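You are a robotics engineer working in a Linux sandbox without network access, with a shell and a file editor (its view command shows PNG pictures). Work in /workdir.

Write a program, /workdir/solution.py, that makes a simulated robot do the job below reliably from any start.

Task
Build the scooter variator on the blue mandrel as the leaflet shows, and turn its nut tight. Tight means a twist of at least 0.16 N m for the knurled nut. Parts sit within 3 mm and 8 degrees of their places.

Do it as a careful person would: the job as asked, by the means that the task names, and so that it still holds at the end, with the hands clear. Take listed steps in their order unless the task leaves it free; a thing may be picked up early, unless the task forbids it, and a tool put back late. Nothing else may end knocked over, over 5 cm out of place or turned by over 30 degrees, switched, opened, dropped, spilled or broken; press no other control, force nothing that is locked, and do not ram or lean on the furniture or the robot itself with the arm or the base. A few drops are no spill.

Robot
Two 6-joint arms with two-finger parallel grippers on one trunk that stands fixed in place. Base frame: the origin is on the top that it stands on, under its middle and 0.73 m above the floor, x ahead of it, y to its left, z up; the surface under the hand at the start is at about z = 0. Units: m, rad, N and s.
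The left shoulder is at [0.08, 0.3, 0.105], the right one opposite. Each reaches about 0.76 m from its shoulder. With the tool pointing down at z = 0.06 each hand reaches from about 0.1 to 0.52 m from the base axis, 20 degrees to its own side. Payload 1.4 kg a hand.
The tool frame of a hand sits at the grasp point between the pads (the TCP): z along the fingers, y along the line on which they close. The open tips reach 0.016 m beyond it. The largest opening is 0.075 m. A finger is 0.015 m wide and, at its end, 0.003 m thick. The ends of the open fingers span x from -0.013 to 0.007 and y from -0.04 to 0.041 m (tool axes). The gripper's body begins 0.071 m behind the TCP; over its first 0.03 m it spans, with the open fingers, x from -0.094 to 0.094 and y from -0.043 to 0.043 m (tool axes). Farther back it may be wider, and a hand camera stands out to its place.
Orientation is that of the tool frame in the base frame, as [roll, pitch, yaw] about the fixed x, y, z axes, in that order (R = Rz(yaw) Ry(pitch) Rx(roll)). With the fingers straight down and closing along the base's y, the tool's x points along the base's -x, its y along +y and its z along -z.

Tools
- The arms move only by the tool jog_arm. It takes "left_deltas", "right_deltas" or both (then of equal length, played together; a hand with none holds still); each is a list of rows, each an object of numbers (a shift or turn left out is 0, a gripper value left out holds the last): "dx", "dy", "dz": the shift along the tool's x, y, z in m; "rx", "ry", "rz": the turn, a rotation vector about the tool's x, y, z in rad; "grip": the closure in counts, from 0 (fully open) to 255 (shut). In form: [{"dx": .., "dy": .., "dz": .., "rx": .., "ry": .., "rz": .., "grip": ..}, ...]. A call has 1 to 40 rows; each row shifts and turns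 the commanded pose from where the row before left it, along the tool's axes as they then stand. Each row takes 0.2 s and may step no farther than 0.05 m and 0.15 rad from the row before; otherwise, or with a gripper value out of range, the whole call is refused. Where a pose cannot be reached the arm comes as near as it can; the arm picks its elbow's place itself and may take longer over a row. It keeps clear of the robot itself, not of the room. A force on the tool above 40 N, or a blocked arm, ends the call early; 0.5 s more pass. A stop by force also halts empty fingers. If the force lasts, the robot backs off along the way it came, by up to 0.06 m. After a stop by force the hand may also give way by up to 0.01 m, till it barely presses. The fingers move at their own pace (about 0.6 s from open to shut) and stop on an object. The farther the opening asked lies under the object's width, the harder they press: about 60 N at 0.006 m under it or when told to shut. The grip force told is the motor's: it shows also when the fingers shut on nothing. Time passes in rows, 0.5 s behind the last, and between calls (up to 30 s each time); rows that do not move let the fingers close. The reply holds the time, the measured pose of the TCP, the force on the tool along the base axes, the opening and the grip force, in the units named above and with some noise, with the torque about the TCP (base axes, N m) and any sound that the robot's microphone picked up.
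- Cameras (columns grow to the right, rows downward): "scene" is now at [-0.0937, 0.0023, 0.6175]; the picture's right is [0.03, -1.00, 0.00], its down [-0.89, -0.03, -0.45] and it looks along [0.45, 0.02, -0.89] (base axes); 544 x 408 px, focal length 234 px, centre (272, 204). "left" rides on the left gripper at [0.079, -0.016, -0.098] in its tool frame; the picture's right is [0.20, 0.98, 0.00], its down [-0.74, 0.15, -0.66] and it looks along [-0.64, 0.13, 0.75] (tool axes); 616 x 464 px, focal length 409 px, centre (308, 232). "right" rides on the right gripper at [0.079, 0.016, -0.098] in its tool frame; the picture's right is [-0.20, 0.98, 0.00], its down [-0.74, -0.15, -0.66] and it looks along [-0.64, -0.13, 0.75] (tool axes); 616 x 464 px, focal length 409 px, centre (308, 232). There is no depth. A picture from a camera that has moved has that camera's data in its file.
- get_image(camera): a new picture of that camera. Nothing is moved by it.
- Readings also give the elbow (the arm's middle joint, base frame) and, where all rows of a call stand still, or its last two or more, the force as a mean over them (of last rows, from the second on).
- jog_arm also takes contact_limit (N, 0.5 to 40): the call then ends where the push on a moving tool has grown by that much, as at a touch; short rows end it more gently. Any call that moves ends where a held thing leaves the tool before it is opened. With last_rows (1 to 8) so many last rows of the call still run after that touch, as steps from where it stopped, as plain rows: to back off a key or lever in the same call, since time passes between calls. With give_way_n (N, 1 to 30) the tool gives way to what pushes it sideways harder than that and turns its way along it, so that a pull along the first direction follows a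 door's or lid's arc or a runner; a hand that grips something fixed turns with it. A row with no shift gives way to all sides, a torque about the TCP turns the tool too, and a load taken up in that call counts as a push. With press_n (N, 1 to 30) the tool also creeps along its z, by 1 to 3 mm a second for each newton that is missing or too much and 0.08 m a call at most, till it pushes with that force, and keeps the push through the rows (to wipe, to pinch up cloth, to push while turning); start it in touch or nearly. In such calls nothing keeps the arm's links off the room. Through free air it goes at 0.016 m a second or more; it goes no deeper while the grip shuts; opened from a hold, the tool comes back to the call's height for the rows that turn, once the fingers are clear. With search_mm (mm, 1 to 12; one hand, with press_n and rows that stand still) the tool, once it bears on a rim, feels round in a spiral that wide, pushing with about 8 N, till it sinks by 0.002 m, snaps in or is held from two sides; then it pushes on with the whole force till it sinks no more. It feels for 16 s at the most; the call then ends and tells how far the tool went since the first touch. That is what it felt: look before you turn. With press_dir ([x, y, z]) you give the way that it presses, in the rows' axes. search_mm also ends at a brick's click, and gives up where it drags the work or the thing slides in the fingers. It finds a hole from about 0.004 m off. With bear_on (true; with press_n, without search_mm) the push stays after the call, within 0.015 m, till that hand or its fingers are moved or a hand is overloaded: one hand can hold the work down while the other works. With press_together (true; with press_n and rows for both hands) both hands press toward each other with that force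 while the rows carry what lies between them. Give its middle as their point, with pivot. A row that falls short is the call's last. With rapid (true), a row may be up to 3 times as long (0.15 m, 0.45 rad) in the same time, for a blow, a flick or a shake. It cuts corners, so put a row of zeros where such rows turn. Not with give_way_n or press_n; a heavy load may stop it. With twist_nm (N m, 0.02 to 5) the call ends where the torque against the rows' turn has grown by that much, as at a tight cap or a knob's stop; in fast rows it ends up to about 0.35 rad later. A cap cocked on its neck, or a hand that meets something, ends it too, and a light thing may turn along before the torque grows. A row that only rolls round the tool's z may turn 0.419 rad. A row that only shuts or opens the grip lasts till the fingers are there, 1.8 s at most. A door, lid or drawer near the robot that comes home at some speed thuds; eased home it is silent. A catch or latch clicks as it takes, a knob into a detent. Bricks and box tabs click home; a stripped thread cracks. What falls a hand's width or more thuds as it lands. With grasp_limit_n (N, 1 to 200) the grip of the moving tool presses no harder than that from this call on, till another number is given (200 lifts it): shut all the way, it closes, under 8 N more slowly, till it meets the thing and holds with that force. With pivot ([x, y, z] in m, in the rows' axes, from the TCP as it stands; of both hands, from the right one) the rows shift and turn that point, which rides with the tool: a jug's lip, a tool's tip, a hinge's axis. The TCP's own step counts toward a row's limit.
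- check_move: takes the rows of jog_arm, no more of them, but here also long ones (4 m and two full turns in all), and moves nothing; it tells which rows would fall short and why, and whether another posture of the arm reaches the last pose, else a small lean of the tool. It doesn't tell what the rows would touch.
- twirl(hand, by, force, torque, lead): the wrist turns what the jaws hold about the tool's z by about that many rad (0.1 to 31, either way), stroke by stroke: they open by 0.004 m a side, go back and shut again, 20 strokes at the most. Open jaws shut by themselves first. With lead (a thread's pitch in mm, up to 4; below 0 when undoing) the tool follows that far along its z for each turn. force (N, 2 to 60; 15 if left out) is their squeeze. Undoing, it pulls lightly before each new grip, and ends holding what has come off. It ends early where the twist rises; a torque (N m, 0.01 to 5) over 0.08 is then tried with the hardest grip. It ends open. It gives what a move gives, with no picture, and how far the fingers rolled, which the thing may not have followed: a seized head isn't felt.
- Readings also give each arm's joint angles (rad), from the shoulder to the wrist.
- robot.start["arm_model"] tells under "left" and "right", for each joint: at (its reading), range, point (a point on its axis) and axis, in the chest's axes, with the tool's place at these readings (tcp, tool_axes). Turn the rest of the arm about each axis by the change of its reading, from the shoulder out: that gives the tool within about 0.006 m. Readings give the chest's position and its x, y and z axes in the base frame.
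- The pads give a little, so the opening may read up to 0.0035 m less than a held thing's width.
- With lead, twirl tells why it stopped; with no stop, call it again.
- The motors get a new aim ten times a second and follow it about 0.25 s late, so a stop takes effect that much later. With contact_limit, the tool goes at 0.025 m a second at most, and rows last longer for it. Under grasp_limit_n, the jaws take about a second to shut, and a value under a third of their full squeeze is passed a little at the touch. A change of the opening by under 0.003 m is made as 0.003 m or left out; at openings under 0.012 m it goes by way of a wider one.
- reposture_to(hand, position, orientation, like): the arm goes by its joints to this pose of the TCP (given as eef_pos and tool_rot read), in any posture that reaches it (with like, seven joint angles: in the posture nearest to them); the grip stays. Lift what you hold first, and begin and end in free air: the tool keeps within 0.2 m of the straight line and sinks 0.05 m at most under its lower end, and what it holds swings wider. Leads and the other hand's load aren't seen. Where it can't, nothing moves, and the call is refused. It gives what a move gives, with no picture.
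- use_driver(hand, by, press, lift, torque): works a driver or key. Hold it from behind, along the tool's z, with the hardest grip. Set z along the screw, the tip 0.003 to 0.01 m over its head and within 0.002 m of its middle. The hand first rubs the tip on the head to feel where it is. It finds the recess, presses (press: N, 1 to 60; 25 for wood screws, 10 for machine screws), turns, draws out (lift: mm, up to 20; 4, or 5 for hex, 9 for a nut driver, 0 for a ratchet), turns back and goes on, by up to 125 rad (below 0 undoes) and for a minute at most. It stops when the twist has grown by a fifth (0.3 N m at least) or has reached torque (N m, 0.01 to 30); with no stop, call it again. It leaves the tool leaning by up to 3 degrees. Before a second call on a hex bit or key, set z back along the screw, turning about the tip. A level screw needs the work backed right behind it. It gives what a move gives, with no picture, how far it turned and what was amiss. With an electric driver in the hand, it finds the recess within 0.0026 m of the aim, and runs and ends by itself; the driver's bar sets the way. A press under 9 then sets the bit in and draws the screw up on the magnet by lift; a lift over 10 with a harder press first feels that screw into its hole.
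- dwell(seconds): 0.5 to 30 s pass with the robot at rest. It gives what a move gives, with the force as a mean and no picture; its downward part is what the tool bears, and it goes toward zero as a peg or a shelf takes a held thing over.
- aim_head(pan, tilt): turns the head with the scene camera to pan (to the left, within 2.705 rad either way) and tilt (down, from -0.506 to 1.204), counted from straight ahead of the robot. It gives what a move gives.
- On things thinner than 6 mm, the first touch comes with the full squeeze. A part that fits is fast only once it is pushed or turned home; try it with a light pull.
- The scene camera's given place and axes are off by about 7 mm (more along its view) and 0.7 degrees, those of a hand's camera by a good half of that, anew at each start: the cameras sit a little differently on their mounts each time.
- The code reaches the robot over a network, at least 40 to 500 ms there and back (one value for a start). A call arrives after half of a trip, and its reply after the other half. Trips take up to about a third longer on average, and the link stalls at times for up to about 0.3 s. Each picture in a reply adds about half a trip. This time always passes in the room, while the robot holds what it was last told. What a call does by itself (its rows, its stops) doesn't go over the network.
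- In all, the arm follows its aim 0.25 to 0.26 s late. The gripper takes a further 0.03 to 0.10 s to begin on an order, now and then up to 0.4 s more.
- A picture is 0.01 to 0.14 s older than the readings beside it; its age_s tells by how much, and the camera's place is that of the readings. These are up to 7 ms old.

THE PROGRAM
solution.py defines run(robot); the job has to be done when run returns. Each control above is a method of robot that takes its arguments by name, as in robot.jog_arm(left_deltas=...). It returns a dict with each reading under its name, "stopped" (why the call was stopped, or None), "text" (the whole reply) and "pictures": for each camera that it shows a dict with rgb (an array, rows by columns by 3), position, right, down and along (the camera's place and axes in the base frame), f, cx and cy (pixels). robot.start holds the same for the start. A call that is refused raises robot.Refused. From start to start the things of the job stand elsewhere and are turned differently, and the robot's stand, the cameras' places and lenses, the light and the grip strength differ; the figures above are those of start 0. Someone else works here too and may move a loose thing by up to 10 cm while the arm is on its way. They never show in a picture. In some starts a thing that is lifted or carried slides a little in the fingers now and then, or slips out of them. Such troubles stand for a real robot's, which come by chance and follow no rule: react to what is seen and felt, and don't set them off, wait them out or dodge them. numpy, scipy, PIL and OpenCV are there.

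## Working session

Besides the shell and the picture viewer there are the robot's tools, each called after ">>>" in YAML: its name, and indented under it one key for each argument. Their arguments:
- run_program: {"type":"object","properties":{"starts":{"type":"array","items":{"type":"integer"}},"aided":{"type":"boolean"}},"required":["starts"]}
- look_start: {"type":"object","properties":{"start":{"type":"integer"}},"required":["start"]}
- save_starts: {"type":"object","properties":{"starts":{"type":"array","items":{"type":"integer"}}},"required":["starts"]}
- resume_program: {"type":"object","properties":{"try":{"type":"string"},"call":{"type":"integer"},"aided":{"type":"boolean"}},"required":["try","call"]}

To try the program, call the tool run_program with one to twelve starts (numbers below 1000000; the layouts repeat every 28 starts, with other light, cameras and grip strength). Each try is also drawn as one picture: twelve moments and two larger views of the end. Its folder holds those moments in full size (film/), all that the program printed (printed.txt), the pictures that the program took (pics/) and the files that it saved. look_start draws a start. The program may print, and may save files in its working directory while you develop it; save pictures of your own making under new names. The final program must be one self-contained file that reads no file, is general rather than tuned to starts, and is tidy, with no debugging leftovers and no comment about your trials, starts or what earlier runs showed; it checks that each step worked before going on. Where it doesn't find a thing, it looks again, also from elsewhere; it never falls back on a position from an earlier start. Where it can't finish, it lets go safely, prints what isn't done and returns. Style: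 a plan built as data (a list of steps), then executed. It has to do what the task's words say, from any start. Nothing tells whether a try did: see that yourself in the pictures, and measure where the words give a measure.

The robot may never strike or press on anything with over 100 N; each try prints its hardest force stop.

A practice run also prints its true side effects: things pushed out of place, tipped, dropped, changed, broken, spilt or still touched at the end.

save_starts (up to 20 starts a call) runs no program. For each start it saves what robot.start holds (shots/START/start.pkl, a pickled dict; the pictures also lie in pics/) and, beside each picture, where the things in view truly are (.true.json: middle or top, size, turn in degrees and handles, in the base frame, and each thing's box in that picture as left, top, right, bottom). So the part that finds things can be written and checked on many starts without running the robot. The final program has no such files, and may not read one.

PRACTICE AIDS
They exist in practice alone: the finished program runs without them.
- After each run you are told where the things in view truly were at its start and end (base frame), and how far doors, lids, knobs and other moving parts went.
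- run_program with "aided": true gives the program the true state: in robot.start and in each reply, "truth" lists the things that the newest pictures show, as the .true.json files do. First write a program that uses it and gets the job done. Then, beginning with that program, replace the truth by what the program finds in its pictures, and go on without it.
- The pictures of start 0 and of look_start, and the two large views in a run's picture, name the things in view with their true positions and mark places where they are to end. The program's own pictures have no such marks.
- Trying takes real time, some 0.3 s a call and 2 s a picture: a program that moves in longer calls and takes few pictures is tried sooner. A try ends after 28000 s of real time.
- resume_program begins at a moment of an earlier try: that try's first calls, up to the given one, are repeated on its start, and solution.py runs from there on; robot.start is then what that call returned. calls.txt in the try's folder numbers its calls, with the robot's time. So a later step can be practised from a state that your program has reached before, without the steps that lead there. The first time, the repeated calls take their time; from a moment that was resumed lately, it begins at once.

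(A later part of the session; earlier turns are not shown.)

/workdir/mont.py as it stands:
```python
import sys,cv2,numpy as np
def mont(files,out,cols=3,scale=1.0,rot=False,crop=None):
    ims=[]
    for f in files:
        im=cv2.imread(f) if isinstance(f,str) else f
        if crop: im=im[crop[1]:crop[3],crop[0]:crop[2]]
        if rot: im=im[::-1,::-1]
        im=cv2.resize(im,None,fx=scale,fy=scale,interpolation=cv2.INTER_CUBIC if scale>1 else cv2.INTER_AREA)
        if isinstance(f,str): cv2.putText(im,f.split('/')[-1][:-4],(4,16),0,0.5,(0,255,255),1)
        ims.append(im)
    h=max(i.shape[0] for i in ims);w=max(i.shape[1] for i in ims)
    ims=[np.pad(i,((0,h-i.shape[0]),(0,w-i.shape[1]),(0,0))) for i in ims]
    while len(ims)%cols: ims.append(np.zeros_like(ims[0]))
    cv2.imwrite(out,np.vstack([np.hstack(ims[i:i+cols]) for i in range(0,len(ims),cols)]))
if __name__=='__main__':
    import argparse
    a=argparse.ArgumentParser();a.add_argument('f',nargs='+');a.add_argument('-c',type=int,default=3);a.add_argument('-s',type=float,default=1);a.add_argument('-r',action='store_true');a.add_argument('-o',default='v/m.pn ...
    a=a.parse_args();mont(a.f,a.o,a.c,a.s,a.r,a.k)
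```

>>> run_program:
  starts: [2,5,9,17,22,11,13]
  aided: true

```text
start 2: the program ran to its end; ended at 322 s after 217 calls; force stops 0; side effects: var roller3 is still touched; picture: runs/012_start2/film.png
truly, at the start (base frame, m): blue mandrel middle [0.325, 0.345, 0.065], turned -90.0 degrees; finned fixed pulley middle [0.422, 0.502, 0.036], turned -90.0 degrees; sliding pulley middle [0.129, 0.553, 0.024], turned 116.0 degrees; orange roller middle [0.315, 0.246, 0.01], turned 178.0 degrees; orange roller middle [0.176, 0.202, 0.01], turned 170.0 degrees; orange roller middle [0.41, 0.407, 0.01], turned 93.0 degrees; orange roller middle [0.149, 0.246, 0.01], turned 169.0 degrees; orange roller middle [0.444, 0.339, 0.01], turned 51.0 degrees; orange roller middle [0.532, 0.04, 0.01], turned -15.0 degrees; gold ramp plate middle [0.456, 0.237, 0.009], turned 82.0 degrees; white slide middle [0.172, 0.168, 0.009], turned -68.0 degrees; white slide middle [0.378, 0.143, 0.009], turned -144.0 degrees; dark spacer middle [0.351, 0.206, 0.005], turned -153.0 degrees; knurled nut middle [0.369, 0.076, 0.007], turned 66.0 degrees; silver cylinder head middle [0.425, -0.465, 0.017], turned -90.0 degrees; dome nut middle [0.225, -0.262, 0.013], turned -90.0 degrees
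truly, at the end (base frame, m): blue mandrel middle [0.325, 0.345, 0.065], turned -90.0 degrees; finned fixed pulley middle [0.325, 0.345, 0.044], turned -97.0 degrees; steel boss middle [0.325, 0.345, 0.075], turned 96.0 degrees; sliding pulley middle [0.326, 0.345, 0.078], turned 40.0 degrees; orange roller middle [0.315, 0.246, 0.01], turned 178.0 degrees; orange roller middle [0.176, 0.202, 0.01], turned 170.0 degrees; orange roller middle [0.41, 0.407, 0.01], turned 93.0 degrees; orange roller middle [0.347, 0.36, 0.09], turned -141.0 degrees; orange roller middle [0.444, 0.339, 0.01], turned 51.0 degrees; orange roller middle [0.532, 0.04, 0.01], turned -15.0 degrees; gold ramp plate middle [0.456, 0.237, 0.009], turned 82.0 degrees; white slide middle [0.172, 0.168, 0.009], turned -68.0 degrees; white slide middle [0.378, 0.143, 0.009], turned -144.0 degrees; dark spacer middle [0.351, 0.206, 0.005], turned -153.0 degrees; knurled nut middle [0.369, 0.076, 0.007], turned 66.0 degrees; shim rest middle [0.219, 0.409, 0.008], turned -85.0 degrees
put in roller 1 of 6: the roller is not seen in the hand

start 5: the program ran to its end; ended at 47 s after 29 calls; force stops 0; side effects: var fan is still touched; picture: runs/012_start5/film.png
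truly, at the start (base frame, m): blue mandrel middle [0.325, 0.095, 0.065], turned -90.0 degrees; finned fixed pulley middle [0.454, 0.262, 0.036], turned -96.0 degrees; brass shim middle [0.207, 0.127, 0.017], turned -102.0 degrees; steel boss middle [0.216, 0.036, 0.017], turned -10.0 degrees; sliding pulley middle [0.204, 0.329, 0.024], turned 19.0 degrees; orange roller middle [0.256, 0.232, 0.01], turned -88.0 degrees; orange roller middle [0.13, -0.096, 0.01], turned -128.0 degrees; orange roller middle [0.149, 0.2, 0.01], turned 17.0 degrees; orange roller middle [0.48, 0.057, 0.01], turned 50.0 degrees; orange roller middle [0.31, -0.155, 0.01], turned 105.0 degrees; orange roller middle [0.475, -0.107, 0.01], turned -61.0 degrees; gold ramp plate middle [0.344, -0.053, 0.009], turned -178.0 degrees; white slide middle [0.085, -0.057, 0.009], turned -148.0 degrees; white slide middle [0.49, -0.171, 0.009], turned -131.0 degrees; white slide middle [0.518, -0.24, 0.009], turned -30.0 degrees; dark spacer middle [0.479, 0.158, 0.005], turned -122.0 degrees
truly, at the end (base frame, m): blue mandrel middle [0.325, 0.095, 0.065], turned -90.0 degrees; finned fixed pulley middle [0.454, 0.256, 0.041], turned -69.0 degrees; brass shim middle [0.207, 0.127, 0.017], turned -102.0 degrees; steel boss middle [0.216, 0.036, 0.017], turned -10.0 degrees; sliding pulley middle [0.204, 0.329, 0.024], turned 19.0 degrees; orange roller middle [0.256, 0.232, 0.01], turned -88.0 degrees; orange roller middle [0.13, -0.096, 0.01], turned -128.0 degrees; orange roller middle [0.149, 0.2, 0.01], turned 17.0 degrees; orange roller middle [0.48, 0.057, 0.01], turned 50.0 degrees; orange roller middle [0.31, -0.155, 0.01], turned 105.0 degrees; orange roller middle [0.475, -0.107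, 0.01], turned -61.0 degrees; gold ramp plate middle [0.344, -0.053, 0.009], turned -178.0 degrees; white slide middle [0.085, -0.057, 0.009], turned -148.0 degrees; white slide middle [0.49, -0.171, 0.009], turned -131.0 degrees; white slide middle [0.518, -0.24, 0.009], turned -30.0 degrees; dark spacer middle [0.479, 0.158, 0.005], turned -122.0 degrees
put on the fixed pulley: the fixed pulley was missed

start 9: the program ran to its end; ended at 208 s after 118 calls; force stops 0; side effects: none; picture: runs/012_start9/film.png
truly, at the start (base frame, m): blue mandrel middle [0.348, 0.136, 0.065], turned -117.0 degrees; finned fixed pulley middle [0.371, 0.317, 0.036], turned -77.0 degrees; steel boss middle [0.395, -0.021, 0.017], turned -108.0 degrees; sliding pulley middle [0.208, 0.426, 0.024], turned -1.0 degrees; orange roller middle [0.145, 0.302, 0.01], turned 126.0 degrees; orange roller middle [0.297, 0.01, 0.008], turned 39.0 degrees; orange roller middle [0.241, 0.15, 0.01], turned -24.0 degrees; orange roller middle [0.2, 0.118, 0.01], turned 158.0 degrees; orange roller middle [0.172, -0.035, 0.01], turned -92.0 degrees; orange roller middle [0.17, 0.199, 0.01], turned 116.0 degrees; gold ramp plate middle [0.429, -0.119, 0.009], turned 107.0 degrees; white slide middle [0.157, 0.06, 0.009], turned 84.0 degrees; white slide middle [0.115, -0.047, 0.009], turned 135.0 degrees; dark spacer middle [0.115, 0.147, 0.005], turned 71.0 degrees; knurled nut middle [0.481, 0.14, 0.007], turned 62.0 degrees; black finned cylinder middle [0.4, -0.251, 0.034], turned -90.0 degrees
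truly, at the end (base frame, m): blue mandrel middle [0.348, 0.136, 0.065], turned -117.0 degrees; finned fixed pulley middle [0.348, 0.136, 0.044], turned -82.0 degrees; steel boss middle [0.395, -0.021, 0.017], turned -108.0 degrees; sliding pulley middle [0.198, 0.425, 0.024], turned -24.0 degrees; orange roller middle [0.297, 0.01, 0.008], turned 39.0 degrees; orange roller middle [0.241, 0.15, 0.01], turned -24.0 degrees; orange roller middle [0.2, 0.118, 0.01], turned 158.0 degrees; orange roller middle [0.172, -0.035, 0.01], turned -92.0 degrees; orange roller middle [0.17, 0.199, 0.01], turned 116.0 degrees; gold ramp plate middle [0.429, -0.119, 0.009], turned 107.0 degrees; white slide middle [0.157, 0.06, 0.009], turned 84.0 degrees; white slide middle [0.115, -0.047, 0.009], turned 135.0 degrees; dark spacer middle [0.115, 0.147, 0.005], turned 71.0 degrees; knurled nut middle [0.481, 0.14, 0.007], turned 62.0 degrees; roller rack middle [0.247, -0.066, 0.005], turned -92.0 degrees; black finned cylinder middle [0.4, -0.251, 0.034], turned -90.0 degrees
put on the boss: something is in the way at the boss

start 17: the program ran to its end; ended at 543 s after 316 calls; force stops 0; side effects: var roller3 is still touched; picture: runs/012_start17/film.png
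truly, at the start (base frame, m): blue mandrel middle [0.352, 0.129, 0.065], turned -101.0 degrees; finned fixed pulley middle [0.43, 0.287, 0.036], turned -101.0 degrees; brass shim middle [0.24, 0.216, 0.017], turned -99.0 degrees; steel boss middle [0.447, 0.073, 0.017], turned 157.0 degrees; sliding pulley middle [0.166, 0.389, 0.024], turned 91.0 degrees; orange roller middle [0.213, 0.087, 0.01], turned 112.0 degrees; orange roller middle [0.421, -0.12, 0.01], turned 83.0 degrees; orange roller middle [0.511, -0.16, 0.01], turned -101.0 degrees; orange roller middle [0.311, -0.008, 0.01], turned 99.0 degrees; orange roller middle [0.325, 0.322, 0.01], turned -107.0 degrees; orange roller middle [0.38, -0.142, 0.01], turned 20.0 degrees; gold ramp plate middle [0.404, -0.015, 0.009], turned -85.0 degrees; white slide middle [0.302, -0.21, 0.009], turned 7.0 degrees; white slide middle [0.49, 0.134, 0.009], turned -130.0 degrees; white slide middle [0.443, 0.128, 0.009], turned -51.0 degrees; dark spacer middle [0.165, 0.205, 0.005], turned 89.0 degrees
truly, at the end (base frame, m): blue mandrel middle [0.351, 0.129, 0.065], turned -101.0 degrees; finned fixed pulley middle [0.351, 0.129, 0.044], turned -23.0 degrees; steel boss middle [0.352, 0.13, 0.075], turned 96.0 degrees; sliding pulley middle [0.351, 0.13, 0.078], turned -62.0 degrees; orange roller middle [0.364, 0.105, 0.077], turned 119.0 degrees; orange roller middle [0.421, -0.12, 0.01], turned 83.0 degrees; orange roller middle [0.511, -0.16, 0.01], turned -101.0 degrees; orange roller middle [0.367, 0.152, 0.097], turned -121.0 degrees; orange roller middle [0.338, 0.154, 0.077], turned 117.0 degrees; orange roller middle [0.38, -0.142, 0.01], turned 20.0 degrees; gold ramp plate middle [0.404,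 -0.015, 0.009], turned -85.0 degrees; white slide middle [0.302, -0.21, 0.009], turned 7.0 degrees; white slide middle [0.49, 0.134, 0.009], turned -130.0 degrees; white slide middle [0.443, 0.128, 0.009], turned -51.0 degrees; dark spacer middle [0.165, 0.205, 0.005], turned 89.0 degrees; knurled nut middle [0.404, 0.405, 0.007], turned -41.0 degrees
put in roller 3 of 6: the mandrel is not seen

start 22: the program ran to its end; ended at 192 s after 134 calls; force stops 0; side effects: var shim is still touched; picture: runs/012_start22/film.png
truly, at the start (base frame, m): blue mandrel middle [0.348, 0.022, 0.065], turned -91.0 degrees; finned fixed pulley middle [0.442, 0.202, 0.036], turned -87.0 degrees; brass shim middle [0.191, 0.105, 0.017], turned -97.0 degrees; steel boss middle [0.391, 0.316, 0.017], turned 109.0 degrees; sliding pulley middle [0.191, 0.243, 0.024], turned -156.0 degrees; orange roller middle [0.134, 0.016, 0.01], turned 24.0 degrees; orange roller middle [0.245, 0.0, 0.01], turned 70.0 degrees; orange roller middle [0.114, -0.163, 0.01], turned 66.0 degrees; orange roller middle [0.182, -0.214, 0.01], turned -111.0 degrees; orange roller middle [0.555, -0.287, 0.01], turned 120.0 degrees; orange roller middle [0.283, 0.142, 0.01], turned 84.0 degrees; gold ramp plate middle [0.42, -0.104, 0.009], turned -110.0 degrees; white slide middle [0.398, -0.186, 0.009], turned 130.0 degrees; white slide middle [0.459, -0.198, 0.009], turned -124.0 degrees; white slide middle [0.167, -0.165, 0.009], turned 152.0 degrees; dark spacer middle [0.513, -0.17, 0.005], turned 162.0 degrees
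truly, at the end (base frame, m): blue mandrel middle [0.348, 0.022, 0.065], turned -91.0 degrees; finned fixed pulley middle [0.348, 0.022, 0.044], turned -12.0 degrees; brass shim middle [0.346, 0.02, 0.132], turned -121.0 degrees; steel boss middle [0.331, 0.318, 0.017], turned 106.0 degrees; sliding pulley middle [0.191, 0.243, 0.024], turned -156.0 degrees; orange roller middle [0.134, 0.016, 0.01], turned 24.0 degrees; orange roller middle [0.245, 0.0, 0.01], turned 70.0 degrees; orange roller middle [0.114, -0.163, 0.01], turned 66.0 degrees; orange roller middle [0.182, -0.214, 0.01], turned -111.0 degrees; orange roller middle [0.555, -0.287, 0.01], turned 120.0 degrees; orange roller middle [0.283, 0.142, 0.01], turned 84.0 degrees; gold ramp plate middle [0.42, -0.104, 0.009], turned -110.0 degrees; white slide middle [0.398, -0.186, 0.009], turned 130.0 degrees; white slide middle [0.459, -0.198, 0.009], turned -124.0 degrees; white slide middle [0.167, -0.165, 0.009], turned 152.0 degrees; dark spacer middle [0.513, -0.17, 0.005], turned 162.0 degrees
put on the shim: the shim does not go down the shaft

start 11: the program ran to its end; ended at 60 s after 39 calls; force stops 0; side effects: none; picture: runs/012_start11/film.png
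truly, at the start (base frame, m): blue mandrel middle [0.325, 0.447, 0.065], turned -88.0 degrees; finned fixed pulley middle [0.407, 0.653, 0.036], turned -61.0 degrees; brass shim middle [0.196, 0.428, 0.017], turned -81.0 degrees; steel boss middle [0.142, 0.529, 0.017], turned 84.0 degrees; sliding pulley middle [0.164, 0.659, 0.024], turned -54.0 degrees; orange roller middle [0.312, 0.159, 0.008], turned 75.0 degrees; orange roller middle [0.428, 0.212, 0.01], turned 166.0 degrees; orange roller middle [0.24, 0.336, 0.01], turned 58.0 degrees; orange roller middle [0.463, 0.271, 0.01], turned 63.0 degrees; gold ramp plate middle [0.357, 0.297, 0.009], turned -107.0 degrees; white slide middle [0.397, 0.152, 0.009], turned -12.0 degrees; dark spacer middle [0.148, 0.196, 0.005], turned -167.0 degrees; knurled nut middle [0.441, 0.545, 0.007], turned 96.0 degrees; silver cylinder head middle [0.425, -0.365, 0.017], turned -90.0 degrees; black reed valve middle [0.315, -0.39, 0.028], turned -90.0 degrees; reed valve rest middle [0.315, -0.39, 0.015], turned -90.0 degrees
truly, at the end (base frame, m): blue mandrel middle [0.325, 0.447, 0.065], turned -88.0 degrees; finned fixed pulley middle [0.407, 0.653, 0.036], turned -61.0 degrees; steel boss middle [0.142, 0.529, 0.017], turned 84.0 degrees; sliding pulley middle [0.164, 0.659, 0.024], turned -54.0 degrees; orange roller middle [0.132, 0.459, 0.01], turned 40.0 degrees; orange roller middle [0.312, 0.159, 0.008], turned 75.0 degrees; orange roller middle [0.428, 0.212, 0.01], turned 166.0 degrees; orange roller middle [0.489, 0.512, 0.01], turned 98.0 degrees; orange roller middle [0.24, 0.336, 0.01], turned 58.0 degrees; orange roller middle [0.463, 0.271, 0.01], turned 63.0 degrees; gold ramp plate middle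 [0.357, 0.297, 0.009], turned -107.0 degrees; white slide middle [0.397, 0.152, 0.009], turned -12.0 degrees; dark spacer middle [0.148, 0.196, 0.005], turned -167.0 degrees; knurled nut middle [0.441, 0.545, 0.007], turned 96.0 degrees; pulley rest middle [0.407, 0.653, 0.022], turned -61.0 degrees; variator leaflet middle [0.631, 0.43, 0.133], turned -90.0 degrees
x: something is in the way at the nut

start 13: the program ran to its end; ended at 558 s after 61 calls; force stops 0; side effects: var nut is still touched; picture: runs/012_start13/film.png
truly, at the start (base frame, m): blue mandrel middle [0.339, 0.133, 0.065], turned -86.0 degrees; finned fixed pulley middle [0.364, 0.316, 0.036], turned -81.0 degrees; brass shim middle [0.186, 0.183, 0.017], turned -115.0 degrees; steel boss middle [0.102, 0.129, 0.017], turned 68.0 degrees; sliding pulley middle [0.198, 0.375, 0.024], turned -35.0 degrees; orange roller middle [0.371, -0.009, 0.01], turned 70.0 degrees; orange roller middle [0.316, -0.098, 0.01], turned -140.0 degrees; orange roller middle [0.155, 0.012, 0.01], turned -145.0 degrees; orange roller middle [0.497, -0.102, 0.01], turned 25.0 degrees; orange roller middle [0.19, 0.127, 0.01], turned -104.0 degrees; orange roller middle [0.21, 0.079, 0.01], turned -51.0 degrees; gold ramp plate middle [0.463, 0.113, 0.009], turned 176.0 degrees; white slide middle [0.127, -0.092, 0.009], turned -1.0 degrees; white slide middle [0.362, -0.058, 0.009], turned 180.0 degrees; white slide middle [0.405, -0.084, 0.009], turned -56.0 degrees; dark spacer middle [0.416, -0.039, 0.005], turned -54.0 degrees
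truly, at the end (base frame, m): blue mandrel middle [0.339, 0.132, 0.065], turned -87.0 degrees; finned fixed pulley middle [0.364, 0.316, 0.036], turned -81.0 degrees; brass shim middle [0.186, 0.183, 0.017], turned -115.0 degrees; steel boss middle [0.102, 0.129, 0.017], turned 68.0 degrees; sliding pulley middle [0.198, 0.375, 0.024], turned -35.0 degrees; orange roller middle [0.371, -0.009, 0.01], turned 70.0 degrees; orange roller middle [0.316, -0.098, 0.01], turned -140.0 degrees; orange roller middle [0.155, 0.012, 0.01], turned -145.0 degrees; orange roller middle [0.497, -0.102, 0.01], turned 25.0 degrees; orange roller middle [0.19, 0.127, 0.01], turned -104.0 degrees; orange roller middle [0.21, 0.079, 0.01], turned -51.0 degrees; gold ramp plate middle [0.463, 0.113, 0.009], turned 176.0 degrees; white slide middle [0.127, -0.092, 0.009], turned -1.0 degrees; white slide middle [0.362, -0.058, 0.009], turned 180.0 degrees; white slide middle [0.405, -0.084, 0.009], turned -56.0 degrees; dark spacer middle [0.416, -0.039, 0.005], turned -54.0 degrees
```

```bash
cd /workdir && cut -c1-170 runs/012_start2/notes.txt; cut -c1-420 runs/012_start13/notes.txt
```

```text
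[0 0] ===== 0 find the parts
[2 3] fingers left 0.86 [-2.5  3.1  6.2]
[7 10] fingers right 0.79 [ 6.1  7.7 -1.3]
[10 15] ===== 1 put on the fixed pulley
[13 18] part fixed pulley 0.78 303 [ 0.9 -1.6 -0.9  0.3  0.1  2.2]
[13 18]    truth [ 1.8 -0.2  0.1] tilt 0 0.3 yaw -90.0 6.2
[13 18] plan fixed pulley 0 0.66 0.0 [-1.   0.5  1.9  0.7  0.8  1.6] [ 0.6  0.   2.5  0.7  2.3 -1.4]
[18 28] stack  0.63 427 [-0.1  0.6  0.9  0.1  0.6  0. ]
[23 45] part fixed pulley 0.65 129 [-0.   0.8  0.7 -0.1  0.1  0. ]
[23 45]    truth [1.8 0.7 0.8] tilt 0 0.3 yaw -90.0 6.2
[24 46] at grip [ 0.5  2.5  3.6  9.9 -7.6  3.9]
[25 48] at grip [-1.1  0.9  1.2  4.1 -1.8  3.1]
[26 49] gap 43.7 44.5
[28 52] hold fixed pulley 0.75 161 [-2.7  0.6 -1.8  0.2 -0.5  0.2]
[28 52]    truth [ 1.9 -0.6  3.1] tilt 2 1.9 yaw -90.0 6.2
[37 65] hold fixed pulley 0.74 160 [-0.1  0.   0.2  0.  -0.1  0. ]
[37 65]    truth [ 3.5 -0.3  2.5] tilt 1 0.9 yaw -97.0 0.1
[37 65] aim [-1.   2.9  1.9] 0.8
[39 67] hold fixed pulley 0.75 160 [-0.  0.  0. -0. -0. -0.]
[39 67]    truth [ 3.9 -0.   2.5] tilt 0 0.8 yaw -97.0 -0.0
[39 67] aim [-2.   3.9 -1.1] 0.4
[40 67] hold fixed pulley 0.75 161 [-0.  0.  0. -0. -0. -0.]
[40 67]    truth [ 3.9 -0.   2.5] tilt 0 0.9 yaw -97.0 -0.0
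[40 67] aim [-2.   3.9 -1.1] 0.4
[41 67] hold fixed pulley 0.75 161 [-0.  0. -0.  0.  0.  0.]
[41 67]    truth [ 3.9 -0.   2.5] tilt 0 0.9 yaw -97.0 -0.0
[41 67] aim [-2.   3.9 -1.1] 0.4
[42 67] hold fixed pulley 0.75 161 [ 0.  0. -0.  0. -0.  0.]
[42 67]    truth [ 3.9 -0.   2.5] tilt 0 0.9 yaw -97.0 -0.0
[42 67] aim [-2.   3.9 -1.1] 0.4
[43 69] lower 81 [ -1.1  -0.6   3.1 -22.9  -2.1  10.5] [-0.8, 1.1, 4.2]
[44 69] hold fixed pulley 0.74 161 [ 0.  -0.   0.  -0.  -0.1 -0. ]
[44 69]    truth [3.  0.2 2.1] tilt 2 1.2 yaw -96.0 0.7
[45 72] lower 81 [-1.6 -0.8 -3.  -7.9  4.5  3.3] [0.1, -6.2, -3.7]
[46 74] lower 72 [ 0.1 -0.6 -0.3  0.7  0.7 -1.5] [-0.8, 0.4, 1.7]
[47 75] lower 63 [-0.9 -0.3  2.7 -2.9 -1.7  0.9] [-0.7, 0.6, 3.8]
[48 77] lower 54 [  0.3  -1.1   7.8 -12.9 -15.4   3.6] [-7.8, 4.5, 6.9]
[49 77] hold fixed pulley 0.75 157 [ 1.4 -0.  -2.3 -0.1  3.4 -0.1]
[49 77]    truth [ 3.5 -0.   2. ] tilt 5 4.1 yaw -96.0 0.4
[50 80] lower 54 [  0.3  -0.7   7.8 -10.2 -19.8   3.5] [-2.7, -4.8, 0.3]
[51 80] hold fixed pulley 0.75 155 [ 0.2 -0.  -0.2  0.   0.4  0. ]
[51 80]    truth [3.3 0.3 2.3] tilt 5 4.6 yaw -96.0 0.4
[52 83] lower 54 [-1.4  0.   1.4 -6.8  2.5  4.3] [-0.7, -6.5, -3.2]
[53 85] lower 45 [-0.2 -0.2 -0.2 -1.7  0.  -3.2] [-0.9, 1.1, 2.3]
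[54 86] lower 36 [-0.3 -0.4 -0.4 -5.   2.4  1.7] [-1.8, 0.0, 1.2]
[55 88] lower 27 [-0.3 -0.5 -0.2 -1.5  2.4 -0.5] [-0.5, 1.2, 2.0]
[56 89] lower 18 [-0.2  0.2 -1.1  6.4 -3.5 -1.7] [-0.3, 1.4, 2.3]
[57 90] lower 9 [-0.   0.2  0.6 -0.3  1.4  3. ] [-1.1, -0.3, 2.9]
[58 92] lower 5 [ 0.  -0.1  0.4  3.6 -1.5  0.9] [-2.7, 2.2, 3.4]
[62 96] stack  0.7 144 [-0.  -0.2  1.   0.2  0.2  0. ]
[62 96] seated fixed pulley 0.75 172 [ 0.4  0.3 -1.8  2.5  3.1  0. ]
[62 96]    truth [2.1 1.4 2.6] tilt 0 0.5 yaw -97.0 0.0
[63 98] ===== 2 put on the shim
[63 98] plan shim 0 0.54 0.008 [-0.7 -0.4  2.5  0.7  1.3 -0.6] [-0.2 -0.1  2.2  0.8  1.5 -0.2]
[74 127] part shim 0.74 337 [  0.2  -0.6   0.5   0.2  -0.2 -10. ]
[74 127]    truth [1.8 0.2 1.7] tilt 0 0.3 yaw -84.0 -8.4
[77 131] part shim 0.76 337 [-0.3 -0.3 -0.   0.1  0.  -9.9]
[77 131]    truth [ 1.5 -0.   1.7] tilt 0 0.3 yaw -84.0 -18.3
[80 134] part shim 0.76 337 [-0.  -0.1 -0.2 -0.  -0.  -9.7]
[80 134]    truth [ 1.5 -0.1  1.5] tilt 0 0.4 yaw -84.0 -27.9
[81 136] at grip [-0.6  0.2  0.2  1.5  6.2  0.7]
[81 136] at grip [-0.6  0.2  0.2  1.5  6.2  0.7]
[82 137] gap 22.2 24.0
[84 139] hold shim 0.85 233 [-0.1  0.2 -1.4 -0.7  1.   0.3]
[84 139]    truth [1.  0.2 2.4] tilt 2 1.9 yaw -83.0 -28.0
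[90 147] hold shim 0.67 232 [ 0.1  0.   0.   0.   0.7 -0. ]
[90 147]    truth [ 2.5 -0.5  0.2] tilt 0 0.8 yaw -55.0 -0.1
[90 147] stack  0.38 190 [-0.9 -1.3 -0.3  0.2  0.3 -0. ]
[90 147] aim [-1.6 -1.6 -1.5] 0.5
[93 150] hold shim 0.64 232 [-0.  -0.   0.  -0.1 -0.   0. ]
[93 150]    truth [ 2.5 -0.8  0.9] tilt 0 0.5 yaw -55.0 -0.1
[93 150] stack  0.35 165 [-2.5 -1.6 -0.8  0.3  0.1  0. ]
[93 150] aim [-1.9  0.6  1.3] 0.3
[95 152] hold shim 0.66 232 [-0.1  0.   0.1  0.  -0.1 -0. ]
[95 152]    truth [ 2.2 -1.2  0.7] tilt 0 0.4 yaw -55.0 -0.1
[95 152] stack  0.36 176 [-2.6 -1.7 -0.9  0.3  0.1 -0. ]
[95 152] aim [-0.5  0.7  0.4] 0.1
[96 152] hold shim 0.66 232 [ 0.  0.  0.  0. -0. -0.]
[96 152]    truth [ 2.2 -1.2  0.7] tilt 0 0.4 yaw -55.0 -0.1
[96 152] stack  0.37 191 [-2.6 -1.7 -0.9  0.4  0.2 -0. ]
[96 152] aim [-0.6  0.7  0.5] 0.1
[97 152] hold shim 0.66 232 [-0.  0.  0. -0. -0.  0.]
[97 152]    truth [ 2.2 -1.2  0.7] tilt 0 0.4 yaw -55.0 -0.1
[97 152] stack  0.37 191 [-2.5 -1.7 -0.9  0.4  0.2 -0. ]
[97 152] aim [-0.5  0.6  0.4] 0.1
[98 154] lower 69 [ 0.6  1.1 -0.3  3.  -6.7  3.6] [7.5, 1.7, 3.5]
[99 155] lower 60 [ 0.5 -0.1 -0.7 -2.4  0.5 -0.6] [-0.6, -0.9, 3.6]
[100 157] lower 51 [ 1.4 -0.3  1.2  2.9 -6.7 -1.4] [6.3, 2.2, 3.4]
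[101 158] lower 42 [ 0.8  0.2 -1.1 -2.5 -1.6  1.4] [-0.4, -0.3, 2.8]
[102 160] lower 33 [-0.1 -0.1 -3.4  3.2  5.3 -3.4] [0.0, 1.3, 3.2]
[103 161] lower 24 [ 0.9  0.3 -0.4 -2.6 -4.6  3.4] [6.4, 1.6, 3.5]
[104 162] lower 15 [ 0.3 -0.  -1.   2.2  2.3 -1.7] [-0.4, 0.1, 4.4]
[105 164] lower 8 [-0.7  0.1 -1.3 -4.3  2.3  4.6] [1.4, -1.1, 5.1]
[108 166] stack  0.24 220 [-3.3 -0.4 -1.2  0.3  0.2  0. ]
[108 166] seated shim 0.51 158 [ 1.1 -0.6  0.5  0.7 -3.1 -0.1]
[108 166]    truth [-1.1  0.1  0.3] tilt 0 3.1 yaw -55.0 -0.1
[109 169] ===== 3 put on the boss
[109 169] plan boss 0 0.01 0.0 [-0.7  0.1  2.1  0.6  1.5 -0. ] [-0.2 -0.2  2.1  0.8  1.5 -0. ]
[116 178] part boss 0.62 338 [-0.2 -0.6  0.7  0.9 -0.2 -2.6]
[116 178]    truth [1.2 0.2 1.3] tilt 0 0.9 yaw 82.0 -4.2
[117 180] at grip [-0.3  0.5 -0.7  2.5  3.2  1.1]
[117 180] at grip [-0.3  0.5 -0.7  2.5  3.2  1.1]
[118 181] gap 23.0 24.0
[120 183] hold boss 0.61 230 [-0.   0.2 -0.9 -0.5 -0.7  0.2]
[120 183]    truth [ 1.7 -0.4  1.9] tilt 1 0.8 yaw 82.0 -4.5
[124 188] hold boss 0.53 229 [ 0.1  0.  -0.   0.1  0.3 -0. ]
[124 188]    truth [ 1.6 -0.3  1.4] tilt 2 0.2 yaw 96.0 10.0
[124 188] stack  0.43 244 [-0.6 -0.7  0.7 -0.1  0.1 -0. ]
[124 188] aim [2.2 1.1 3.2] 0.0
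[126 190] hold boss 0.52 229 [-0.1  0.   0.1  0.1 -0.  -0. ]
[126 190]    truth [2.3 0.1 1.4] tilt 2 0.1 yaw 96.0 10.0
[126 190] stack  0.54 187 [ 0.1 -0.6  0.3 -0.   0.3  0. ]
[126 190] aim [-1.   1.2 -0.1] 0.3
[127 190] hold boss 0.53 231 [ 0.  -0.1 -0.1 -0.3 -0.1  0.1]
[127 190]    truth [2.3 0.  1.4] tilt 2 0.3 yaw 96.0 10.0
[127 190] stack  0.52 187 [-0.  -0.6  0.4 -0.1  0.3 -0. ]
[127 190] aim [-1.1  1.3 -0. ] 0.2
[128 190] hold boss 0.54 231 [-0.  0.  0.  0.  0. -0.]
[128 190]    truth [2.2 0.  1.4] tilt 2 0.3 yaw 96.0 10.0
[128 190] stack  0.52 187 [-0.  -0.6  0.4 -0.1  0.3 -0. ]
[128 190] aim [-1.   1.3 -0. ] 0.2
[129 190] hold boss 0.53 230 [-0.   0.1  0.   0.3  0.  -0.1]
[129 190]    truth [2.2 0.1 1.4] tilt 2 0.1 yaw 96.0 10.0
[129 190] stack  0.52 189 [ 0.  -0.5  0.4 -0.1  0.3 -0. ]
[129 190] aim [-0.9  1.3 -0.1] 0.3
[130 192] lower 65 [-0.9  0.2 -0.1  2.5 -2.7 -0.5] [6.8, 1.6, 3.7]
[131 194] lower 56 [ 0.2  0.5 -2.  -4.   0.5  5.8] [-0.4, -1.2, 3.0]
[132 195] lower 47 [-0.1  0.7 -0.1  6.6 -2.5 -0.6] [7.6, 1.4, 2.5]
[133 197] lower 38 [-0.5  0.9 -1.2  2.1  1.5  3.4] [-0.3, 0.0, 3.3]
[134 198] lower 29 [-0.2  0.5 -1.2  1.3  3.8 -3.3] [-0.7, -0.8, 3.4]
[135 199] lower 20 [-0.3 -0.1  1.6  1.7 -1.9  0.5] [6.9, 1.1, 3.6]
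[136 201] lower 11 [-0.5  0.2  1.   0.3 -0.5  0.5] [-0.8, -2.1, 3.6]
[137 202] lower 0 [-0.2  0.3  0.9  0.3 -0.5  0.5] [0.9, -1.6, 4.7]
[140 205] stack  0.36 263 [-0.9 -0.8 -1.9 -0.1  0.3  0. ]
[140 205] seated boss 0.41 286 [ 0.2  0.4  0.  -4.4  2.6  0. ]
[140 205]    truth [ 1.4  0.3 -0.8] tilt 0 5.3 yaw 96.0 9.9
[141 207] ===== 4 put on the sliding pulley
[141 207] plan sliding pulley 63 0.24 0.0 [-1.2 -0.3  2.5  0.5  1.7  0.2] [-0.2 -0.3  2.3  0.7  1.5 -0. ]
[146 213] stack  0.36 255 [ 0.1 -0.8 -0.3 -0.2  0.1 -0. ]
[153 223] part sliding pulley 0.6 786 [ 0.1 -0.1 -0.6  0.5  0.7 -0.1]
[153 223]    truth [-0.   1.4  3.2] tilt 0 0.8 yaw 116.0 25.7
[154 225] at grip [-0.2 -0.1 -0.2  4.7  0.9 -0.5]
[154 225] at grip [-0.2 -0.1 -0.2  4.7  0.9 -0.5]
[155 226] gap 33.1 34.0
[157 228] hold sliding pulley 0.61 732 [-1.6  0.2 -0.5 -0.2 -0.1  0.4]
[157 228]    truth [0.4 0.8 4.1] tilt 2 2.2 yaw 116.0 25.6
[166 243] hold sliding pulley 0.62 727 [ 0.   0.   0.  -0.1  0.  -0.1]
[166 243]    truth [3.1 0.1 1.2] tilt 1 0.5 yaw 40.0 -50.0
[166 243] aim [1.3 0.5 3.1] 0.5
[168 244] hold sliding pulley 0.61 727 [ 0.  0.  0. -0.  0. -0.]
[168 244]    truth [ 3.1 -0.5  1.1] tilt 0 0.2 yaw 40.0 -50.0
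[168 244] aim [0.2 0.4 1.2] 0.3
[169 246] lower 69 [0.4 0.2 0.2 1.2 1.  3.7] [6.0, -0.8, 2.6]
[170 247] lower 60 [ 0.1  0.  -0.8  0.5  5.9  5.7] [6.3, 0.0, 0.7]
[171 249] lower 51 [ 0.1  0.4 -0.3  0.6  4.9  5.7] [7.4, 1.2, 2.2]
[172 250] lower 42 [-0.2 -0.1 -1.  -0.5  0.7  4.7] [6.2, -0.4, 1.3]
[173 252] lower 33 [-0.6 -0.1  1.3  0.6 -6.  -0.3] [5.8, -1.0, 1.4]
[174 253] lower 24 [-0.5  0.9 -2.5  2.6 10.5  0.2] [-0.6, -1.5, 0.0]
[175 254] lower 15 [ 0.1 -0.4 -0.2 -2.4  2.6 -1.3] [6.7, 1.2, 1.7]
[176 256] lower 6 [-0.2 -0.7  0.5  1.8 -3.   4.7] [6.0, 3.2, -0.1]
[177 257] lower 0 [-0.2  0.2  1.5 -1.9 -1.5  3.7] [-1.5, -3.1, 5.3]
[180 260] stack  0.36 254 [-1.5 -1.2  0.7  0.  -0.1  0. ]
[180 260] seated sliding pulley 0.56 649 [ 1.6  0.4 -0.5  0.2  0.3  0.2]
[180 260]    truth [ 1.3 -0.   0.7] tilt 0 0.3 yaw 40.0 -50.1
[181 262] ===== 5 put in roller 1 of 6
[181 262] plan roller 0 0.79 0.005 [0.3 0.2 2.3 1.2 1.5 0.1] [-0.1 -0.2  2.2  0.7  1.8  0.5]
[190 279] part roller 0.51 247 [-1.9  0.6  0.1  0.  -0.   0. ]
[190 279]    truth [-0.6  0.1  0.4] tilt 0 90.0 yaw 169.0 168.3
[192 281] part roller 0.5 247 [ 0.2 -0.2  0.2 -0.   0.   0.1]
[192 281]    truth [-0.4 -0.   0.6] tilt 0 90.0 yaw 169.0 168.4
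[193 283] at grip [-0.2  0.7 -0.4  2.2  3.9  2.3]
[193 283] at grip [-0.2  0.7 -0.4  2.2  3.9  2.3]
[194 284] gap 14.0 15.0
[196 286] hold roller 0.55 74 [ 0.1  0.2 -0.6 -0.5  0.   0.4]
[196 286]    truth [-0.2 -0.8  2.5] tilt 2 90.1 yaw 168.0 167.6
[202 302] hold roller 0.3 67 [-0.5  0.   0.6 -1.  -0.1  0.2]
[202 302]    truth [ 2.6  1.4 -0.7] tilt 50 89.1 yaw -139.0 -140.9
[202 302] stack  0.3 856 [-1.8 -3.1  0.5  0.7 -0.5 -0.3]
[202 302] aim [-1.6 -1.2  1.6] 0.8
[205 306] hold roller 0.29 95 [  2.4  -0.   -6.2   0.1 -24.1  -0.3]
[205 306]    truth [-0.7 -1.9  3.8] tilt 50 90.0 yaw -139.0 -139.3
[205 306] stack  0.27 855 [-1.8 -3.2  0.6  0.6 -0.5 -0.2]
[205 306] aim [ 2.6  3.1 -3.9] 24.0
[209 311] hold roller 0.29 91 [-0.2 -0.   0.3  0.4 -0.1 -0.5]
[209 311]    truth [ 0.3 -1.2  4.4] tilt 26 90.5 yaw -140.0 -139.4
[209 311] stack  0.39 911 [-1.2 -3.1  0.3  0.8 -0.3  0.4]
[209 311] aim [ 1.   2.  -0.7] 1.0
[210 311] hold roller 0.29 87 [-0.4  0.1  0.4  0.3 -0.  -0.1]
[210 311]    truth [ 0.6 -0.9  3.9] tilt 26 90.7 yaw -140.0 -139.0
[210 311] stack  0.4 917 [-1.3 -3.   0.1  0.8 -0.4 -0.1]
[210 311] aim [ 0.7  1.8 -0.3] 1.2
[217 322] hold roller 0.23 76 [ 0.6 -0.1  0.5  0.4 -0.1 -0.3]
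[217 322]    truth [ 0.2 -1.5  4.2] tilt 26 90.0 yaw -141.0 -139.9
[217 322] cpu 25 real 406 MB 137
[0 0] ===== 0 find the parts
[2 3] fingers left 0.84 [-0.3 -5.7 -3.1]
[7 10] fingers right 0.82 [ 8.1 -0.  -8.1]
[10 15] ===== 1 x
[16 26] part nut 0.56 353 [  0.9  -3.1   1.5  -0.6  -0.1 -11.2]
[20 31] part nut 0.56 354 [ -0.7  -0.4   0.3  -0.4   0.1 -10.3]
[23 34] part nut 0.51 354 [ -0.4   0.1   0.   -0.2   0.1 -10.8]
[24 36] at grip [-0.2  0.1 -0.1 -1.3 -1.4  0.8]
[24 36] at grip [-0.2  0.1 -0.1 -1.3 -1.4  0.8]
[25 38] gap 30.7 32.0
[27 40] hold nut 0.56 292 [ 0.4 -0.6  1.3 -0.6 -1.2  0. ]
[31 48] hold nut 0.58 292 [ 0.3 -0.1 -0.4  0.3  0.2  0. ]
[31 48] stack  0.62 313 [ 0.7 -0.2 -1.5 -0.3  0.1  0. ]
[31 48] aim [ 0.8  0.5 -3.1] 0.6
[35 53] hold nut 0.58 292 [ 0.2 -0.1 -0.2  0.1  0.1 -0. ]
[35 53] stack  0.64 311 [-0.1 -1.3 -1.3 -0.2  0.3 -0. ]
[35 53] aim [ 0.5 -1.3 -0.2] 0.1
[37 55] hold nut 0.59 292 [-0.  -0.   0.   0.1 -0.   0. ]
[37 55] stack  0.63 309 [ 0.3 -1.  -1.4 -0.2  0.2  0. ]
[37 55] aim [ 0.6 -0.3  0.4] 0.3
[37 55] [] [([0.339, 0.133, 0.065], 0, -86.0)]
[38 56] 14 [-0.2 -0.4 14.  -0.7  0.8 -4.5] [7.7, -2.3, 4.9]
[39 56] []
[40 58] 10 [ 0.6  1.5 13.3 -2.  -3.6  3.5] [8.3, -4.6, 6.1]
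[41 58] []
[42 59] 6 [-0.2 -0.5 12.6 -1.9 -3.6 -1.5] [3.3, 0.7, 8.3]
[43 59] []
[44 126]  [   -5.5    -0.4   -26.4   -90.5    44.  -2885.6] [0.05, 0.12, 0.05]
[45 126] []
[46 199]  [   -8.8     0.4   -50.9  -104.2    64.5 -2893.1] [0.07, 0.06, 0.09]
[47 199] []
[48 261]  [   -9.3     2.1   -58.3   -68.6    78.8 -2901.4] [-0.02, 0.01, 0.09]
[49 261] []
[50 300]  [   -4.9     2.3   -57.5   -76.5    83.6 -2892.2] [0.17, 0.2, 0.11]
[51 300] []
[52 361]  [   -5.4     2.7   -58.8   -52.4    59.2 -2896. ] [-0.12, 0.14, 0.05]
[53 361] []
[54 398]  [   -0.3     4.6   -57.5   -53.4    96.5 -2885. ] [0.05, 0.18, 0.15]
[55 398] []
[56 465]  [   -1.1     6.3   -58.    -15.1   102.5 -2896.7] [-0.1, 0.13, 0.08]
[57 465] []
[58 496]  [    3.8     6.8   -57.3   -14.4   113.1 -2883.2] [0.16, 0.18, 0.1]
[59 496] []
[60 558]  [    3.      5.9   -58.      7.3    98.8 -2896.7] [0.08, 0.16, 0.06]
[61 558] []
[61 558] cpu 3 real 492 MB 126
```

```bash
cd /workdir && sed -n '44p;46p;48p;50p' runs/012_start13/texts.txt | cut -c1-500; python mont.py runs/012_start13/pics/0{37,43,45,47,49,61}_left.png -c 3 -s 0.7 -r; cut -c1-150 runs/012_start5/notes.txt | tail -12; tail -8 runs/012_start9/notes.txt | cut -c1-150; tail -8 runs/012_start11/notes.txt | cut -c1-150
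```

```text
44 125.7 twirl  []
46 198.7 twirl  []
48 261.3 twirl  []
50 299.5 twirl  []
[13 19] part fixed pulley 0.72 311 [ 1.1 -2.5 -0.1 -0.1  0.5 -0.5]
[13 19]    truth [-0.4 -2.6 -2.3] tilt 0 0.5 yaw -96.0 -0.3
[13 19] plan fixed pulley 0 0.68 0.0 [-0.4  0.4  2.   0.7  0.8  1.6] [0.  0.2 2.3 0.6 0.8 1.6]
[18 27] stack  0.64 453 [-1.1 -1.5 -2.3  0.2  0.4  0. ]
[22 37] part fixed pulley 0.71 134 [-1.9  2.2 -1.3  0.  -0.3  0. ]
[22 37]    truth [-2.4 -0.4 -3.6] tilt 0 0.2 yaw -96.0 -0.2
[24 38] part fixed pulley 0.65 127 [-0.4  0.3 -1.3 -0.  -0.2 -0. ]
[24 38]    truth [-2.8 -0.1 -4.9] tilt 0 0.1 yaw -96.0 -0.2
[25 40] at grip [  1.4  -0.    3.2   3.4 -12.4  -5.6]
[27 43] at grip [ -0.   -0.    1.1  -2.1 -11.8  -6.9]
[28 44] gap 0.0 44.5
[29 47] cpu 4 real 48 MB 127
[104 185]    truth [-0.3 -4.1  0.3] tilt 0 0.9 yaw -108.0 20.5
[108 191] part boss 0.64 337 [-0.1  0.7  0.1 -0.1 -0.3  3.4]
[108 191]    truth [-0.4 -3.4  0.4] tilt 0 1.1 yaw -108.0 23.8
[113 198] part boss 0.65 339 [-0.2  0.2 -0.2 -0.1  0.  10.1]
[113 198]    truth [-0.6 -3.2  0.2] tilt 0 1.1 yaw -108.0 33.9
[114 201] at grip [-2.1  1.  -3.1  3.   6.1 -1.4]
[117 206] at grip [ 1.2 -1.   4.7 -2.3  0.4 -0.8]
[118 208] cpu 9 real 221 MB 133
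[20 31]    truth [-4.3 11.1  0.7] tilt 0 0.3 yaw 96.0 -15.9
[27 41] part nut 0.53 354 [-0.5  0.7 -0.   0.2  0.3 12.1]
[27 41]    truth [-4.8 11.8  0.7] tilt 0 0.6 yaw 96.0 -3.8
[34 51] part nut 0.52 355 [-0.1  0.1  0.1  0.1  0.2  0.1]
[34 51]    truth [-4.9 11.8  0.8] tilt 0 0.8 yaw 96.0 -3.7
[35 53] at grip [ -0.8  -3.2  -6.3 -11.7  13.2  -2.6]
[38 58] at grip [-2.1 -1.1 -3.4 -8.6  5.  -1.3]
[39 60] cpu 2 real 58 MB 126[ WARN:0@0.016] global loadsave.cpp:275 findDecoder imread_('runs/012_start13/pics/037_left.png'): can't open/read file: check file path/integrity
Traceback (most recent call last):
  File "/workdir/mont.py", line 18, in <module>
    a=a.parse_args();mont(a.f,a.o,a.c,a.s,a.r,a.k)
                     ~~~~^^^^^^^^^^^^^^^^^^^^^^^^^
  File "/workdir/mont.py", line 7, in mont
    if rot: im=im[::-1,::-1]
               ~~^^^^^^^^^^^
TypeError: 'NoneType' object is not subscriptable
```

View /workdir/v/m.png

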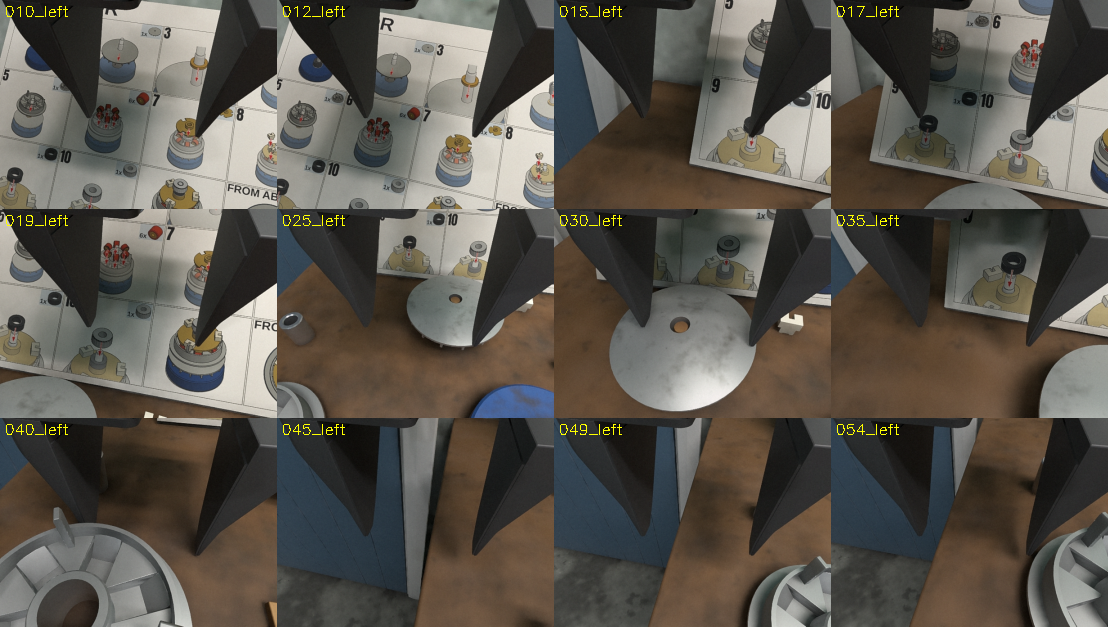

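```bash
cd /workdir && ls runs/012_start13/pics/*left.png | tr '\n' ' ' | sed 's/runs.012_start13.pics.//g'; python mont.py $(ls runs/012_start13/pics/*left.png | sed -n '9p;12,15p;21p') -c 3 -s 0.65 -r; sed -n '44,46p' runs/012_start13/calls.txt | cut -c1-700; ls runs/012_start13
```

```text
000_left.png 002_left.png 019_left.png 024_left.png 028_left.png 033_left.png 038_left.png 043_left.png 045_left.png 047_left.png 049_left.png 052_left.png 055_left.png 058_left.png 061_left.png 064_left.png 067_left.png 070_left.png 073_left.png 076_left.png 079_left.png 44 125.7 s twirl
45 125.8 s get_image
46 198.7 s twirl
calls.txt
film
film.png
job1_call10.pkl
notes.txt
ov
pics
printed.txt
solution.py
texts.txt
```

View /workdir/v/m.png

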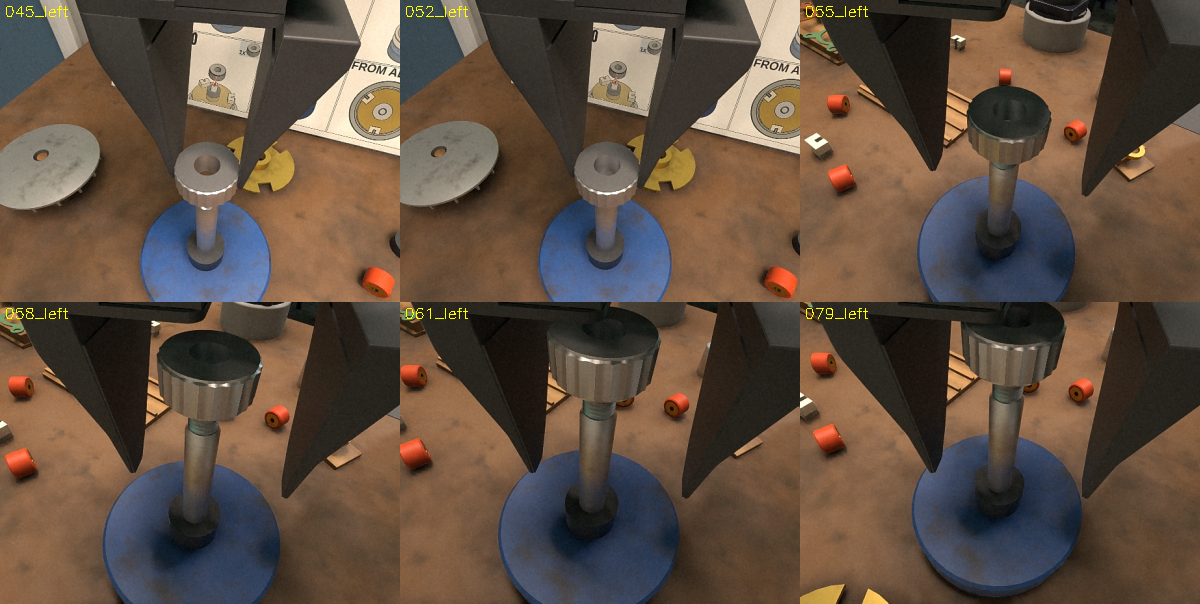

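View /workdir/runs/012_start13/film.png

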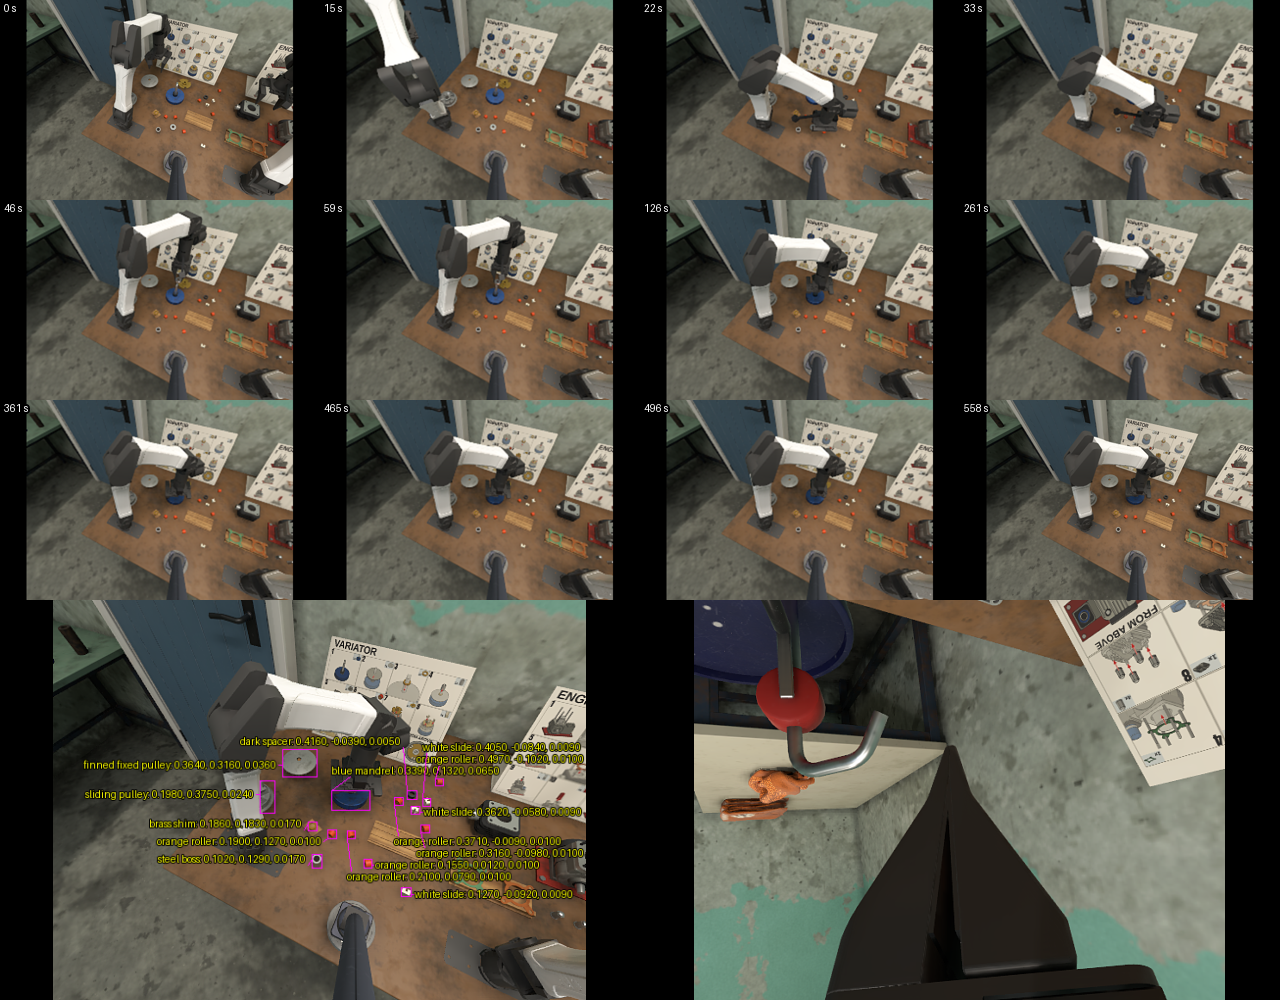

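```bash
cd /workdir && python mont.py runs/012_start2/ov/{0095_stack,0108_stack,0126_stack,0180_stack,0202_stack,0202_hold,0205_hold,0217_hold}.jpg -c 4 -s 1
```

```text
(no output)
```

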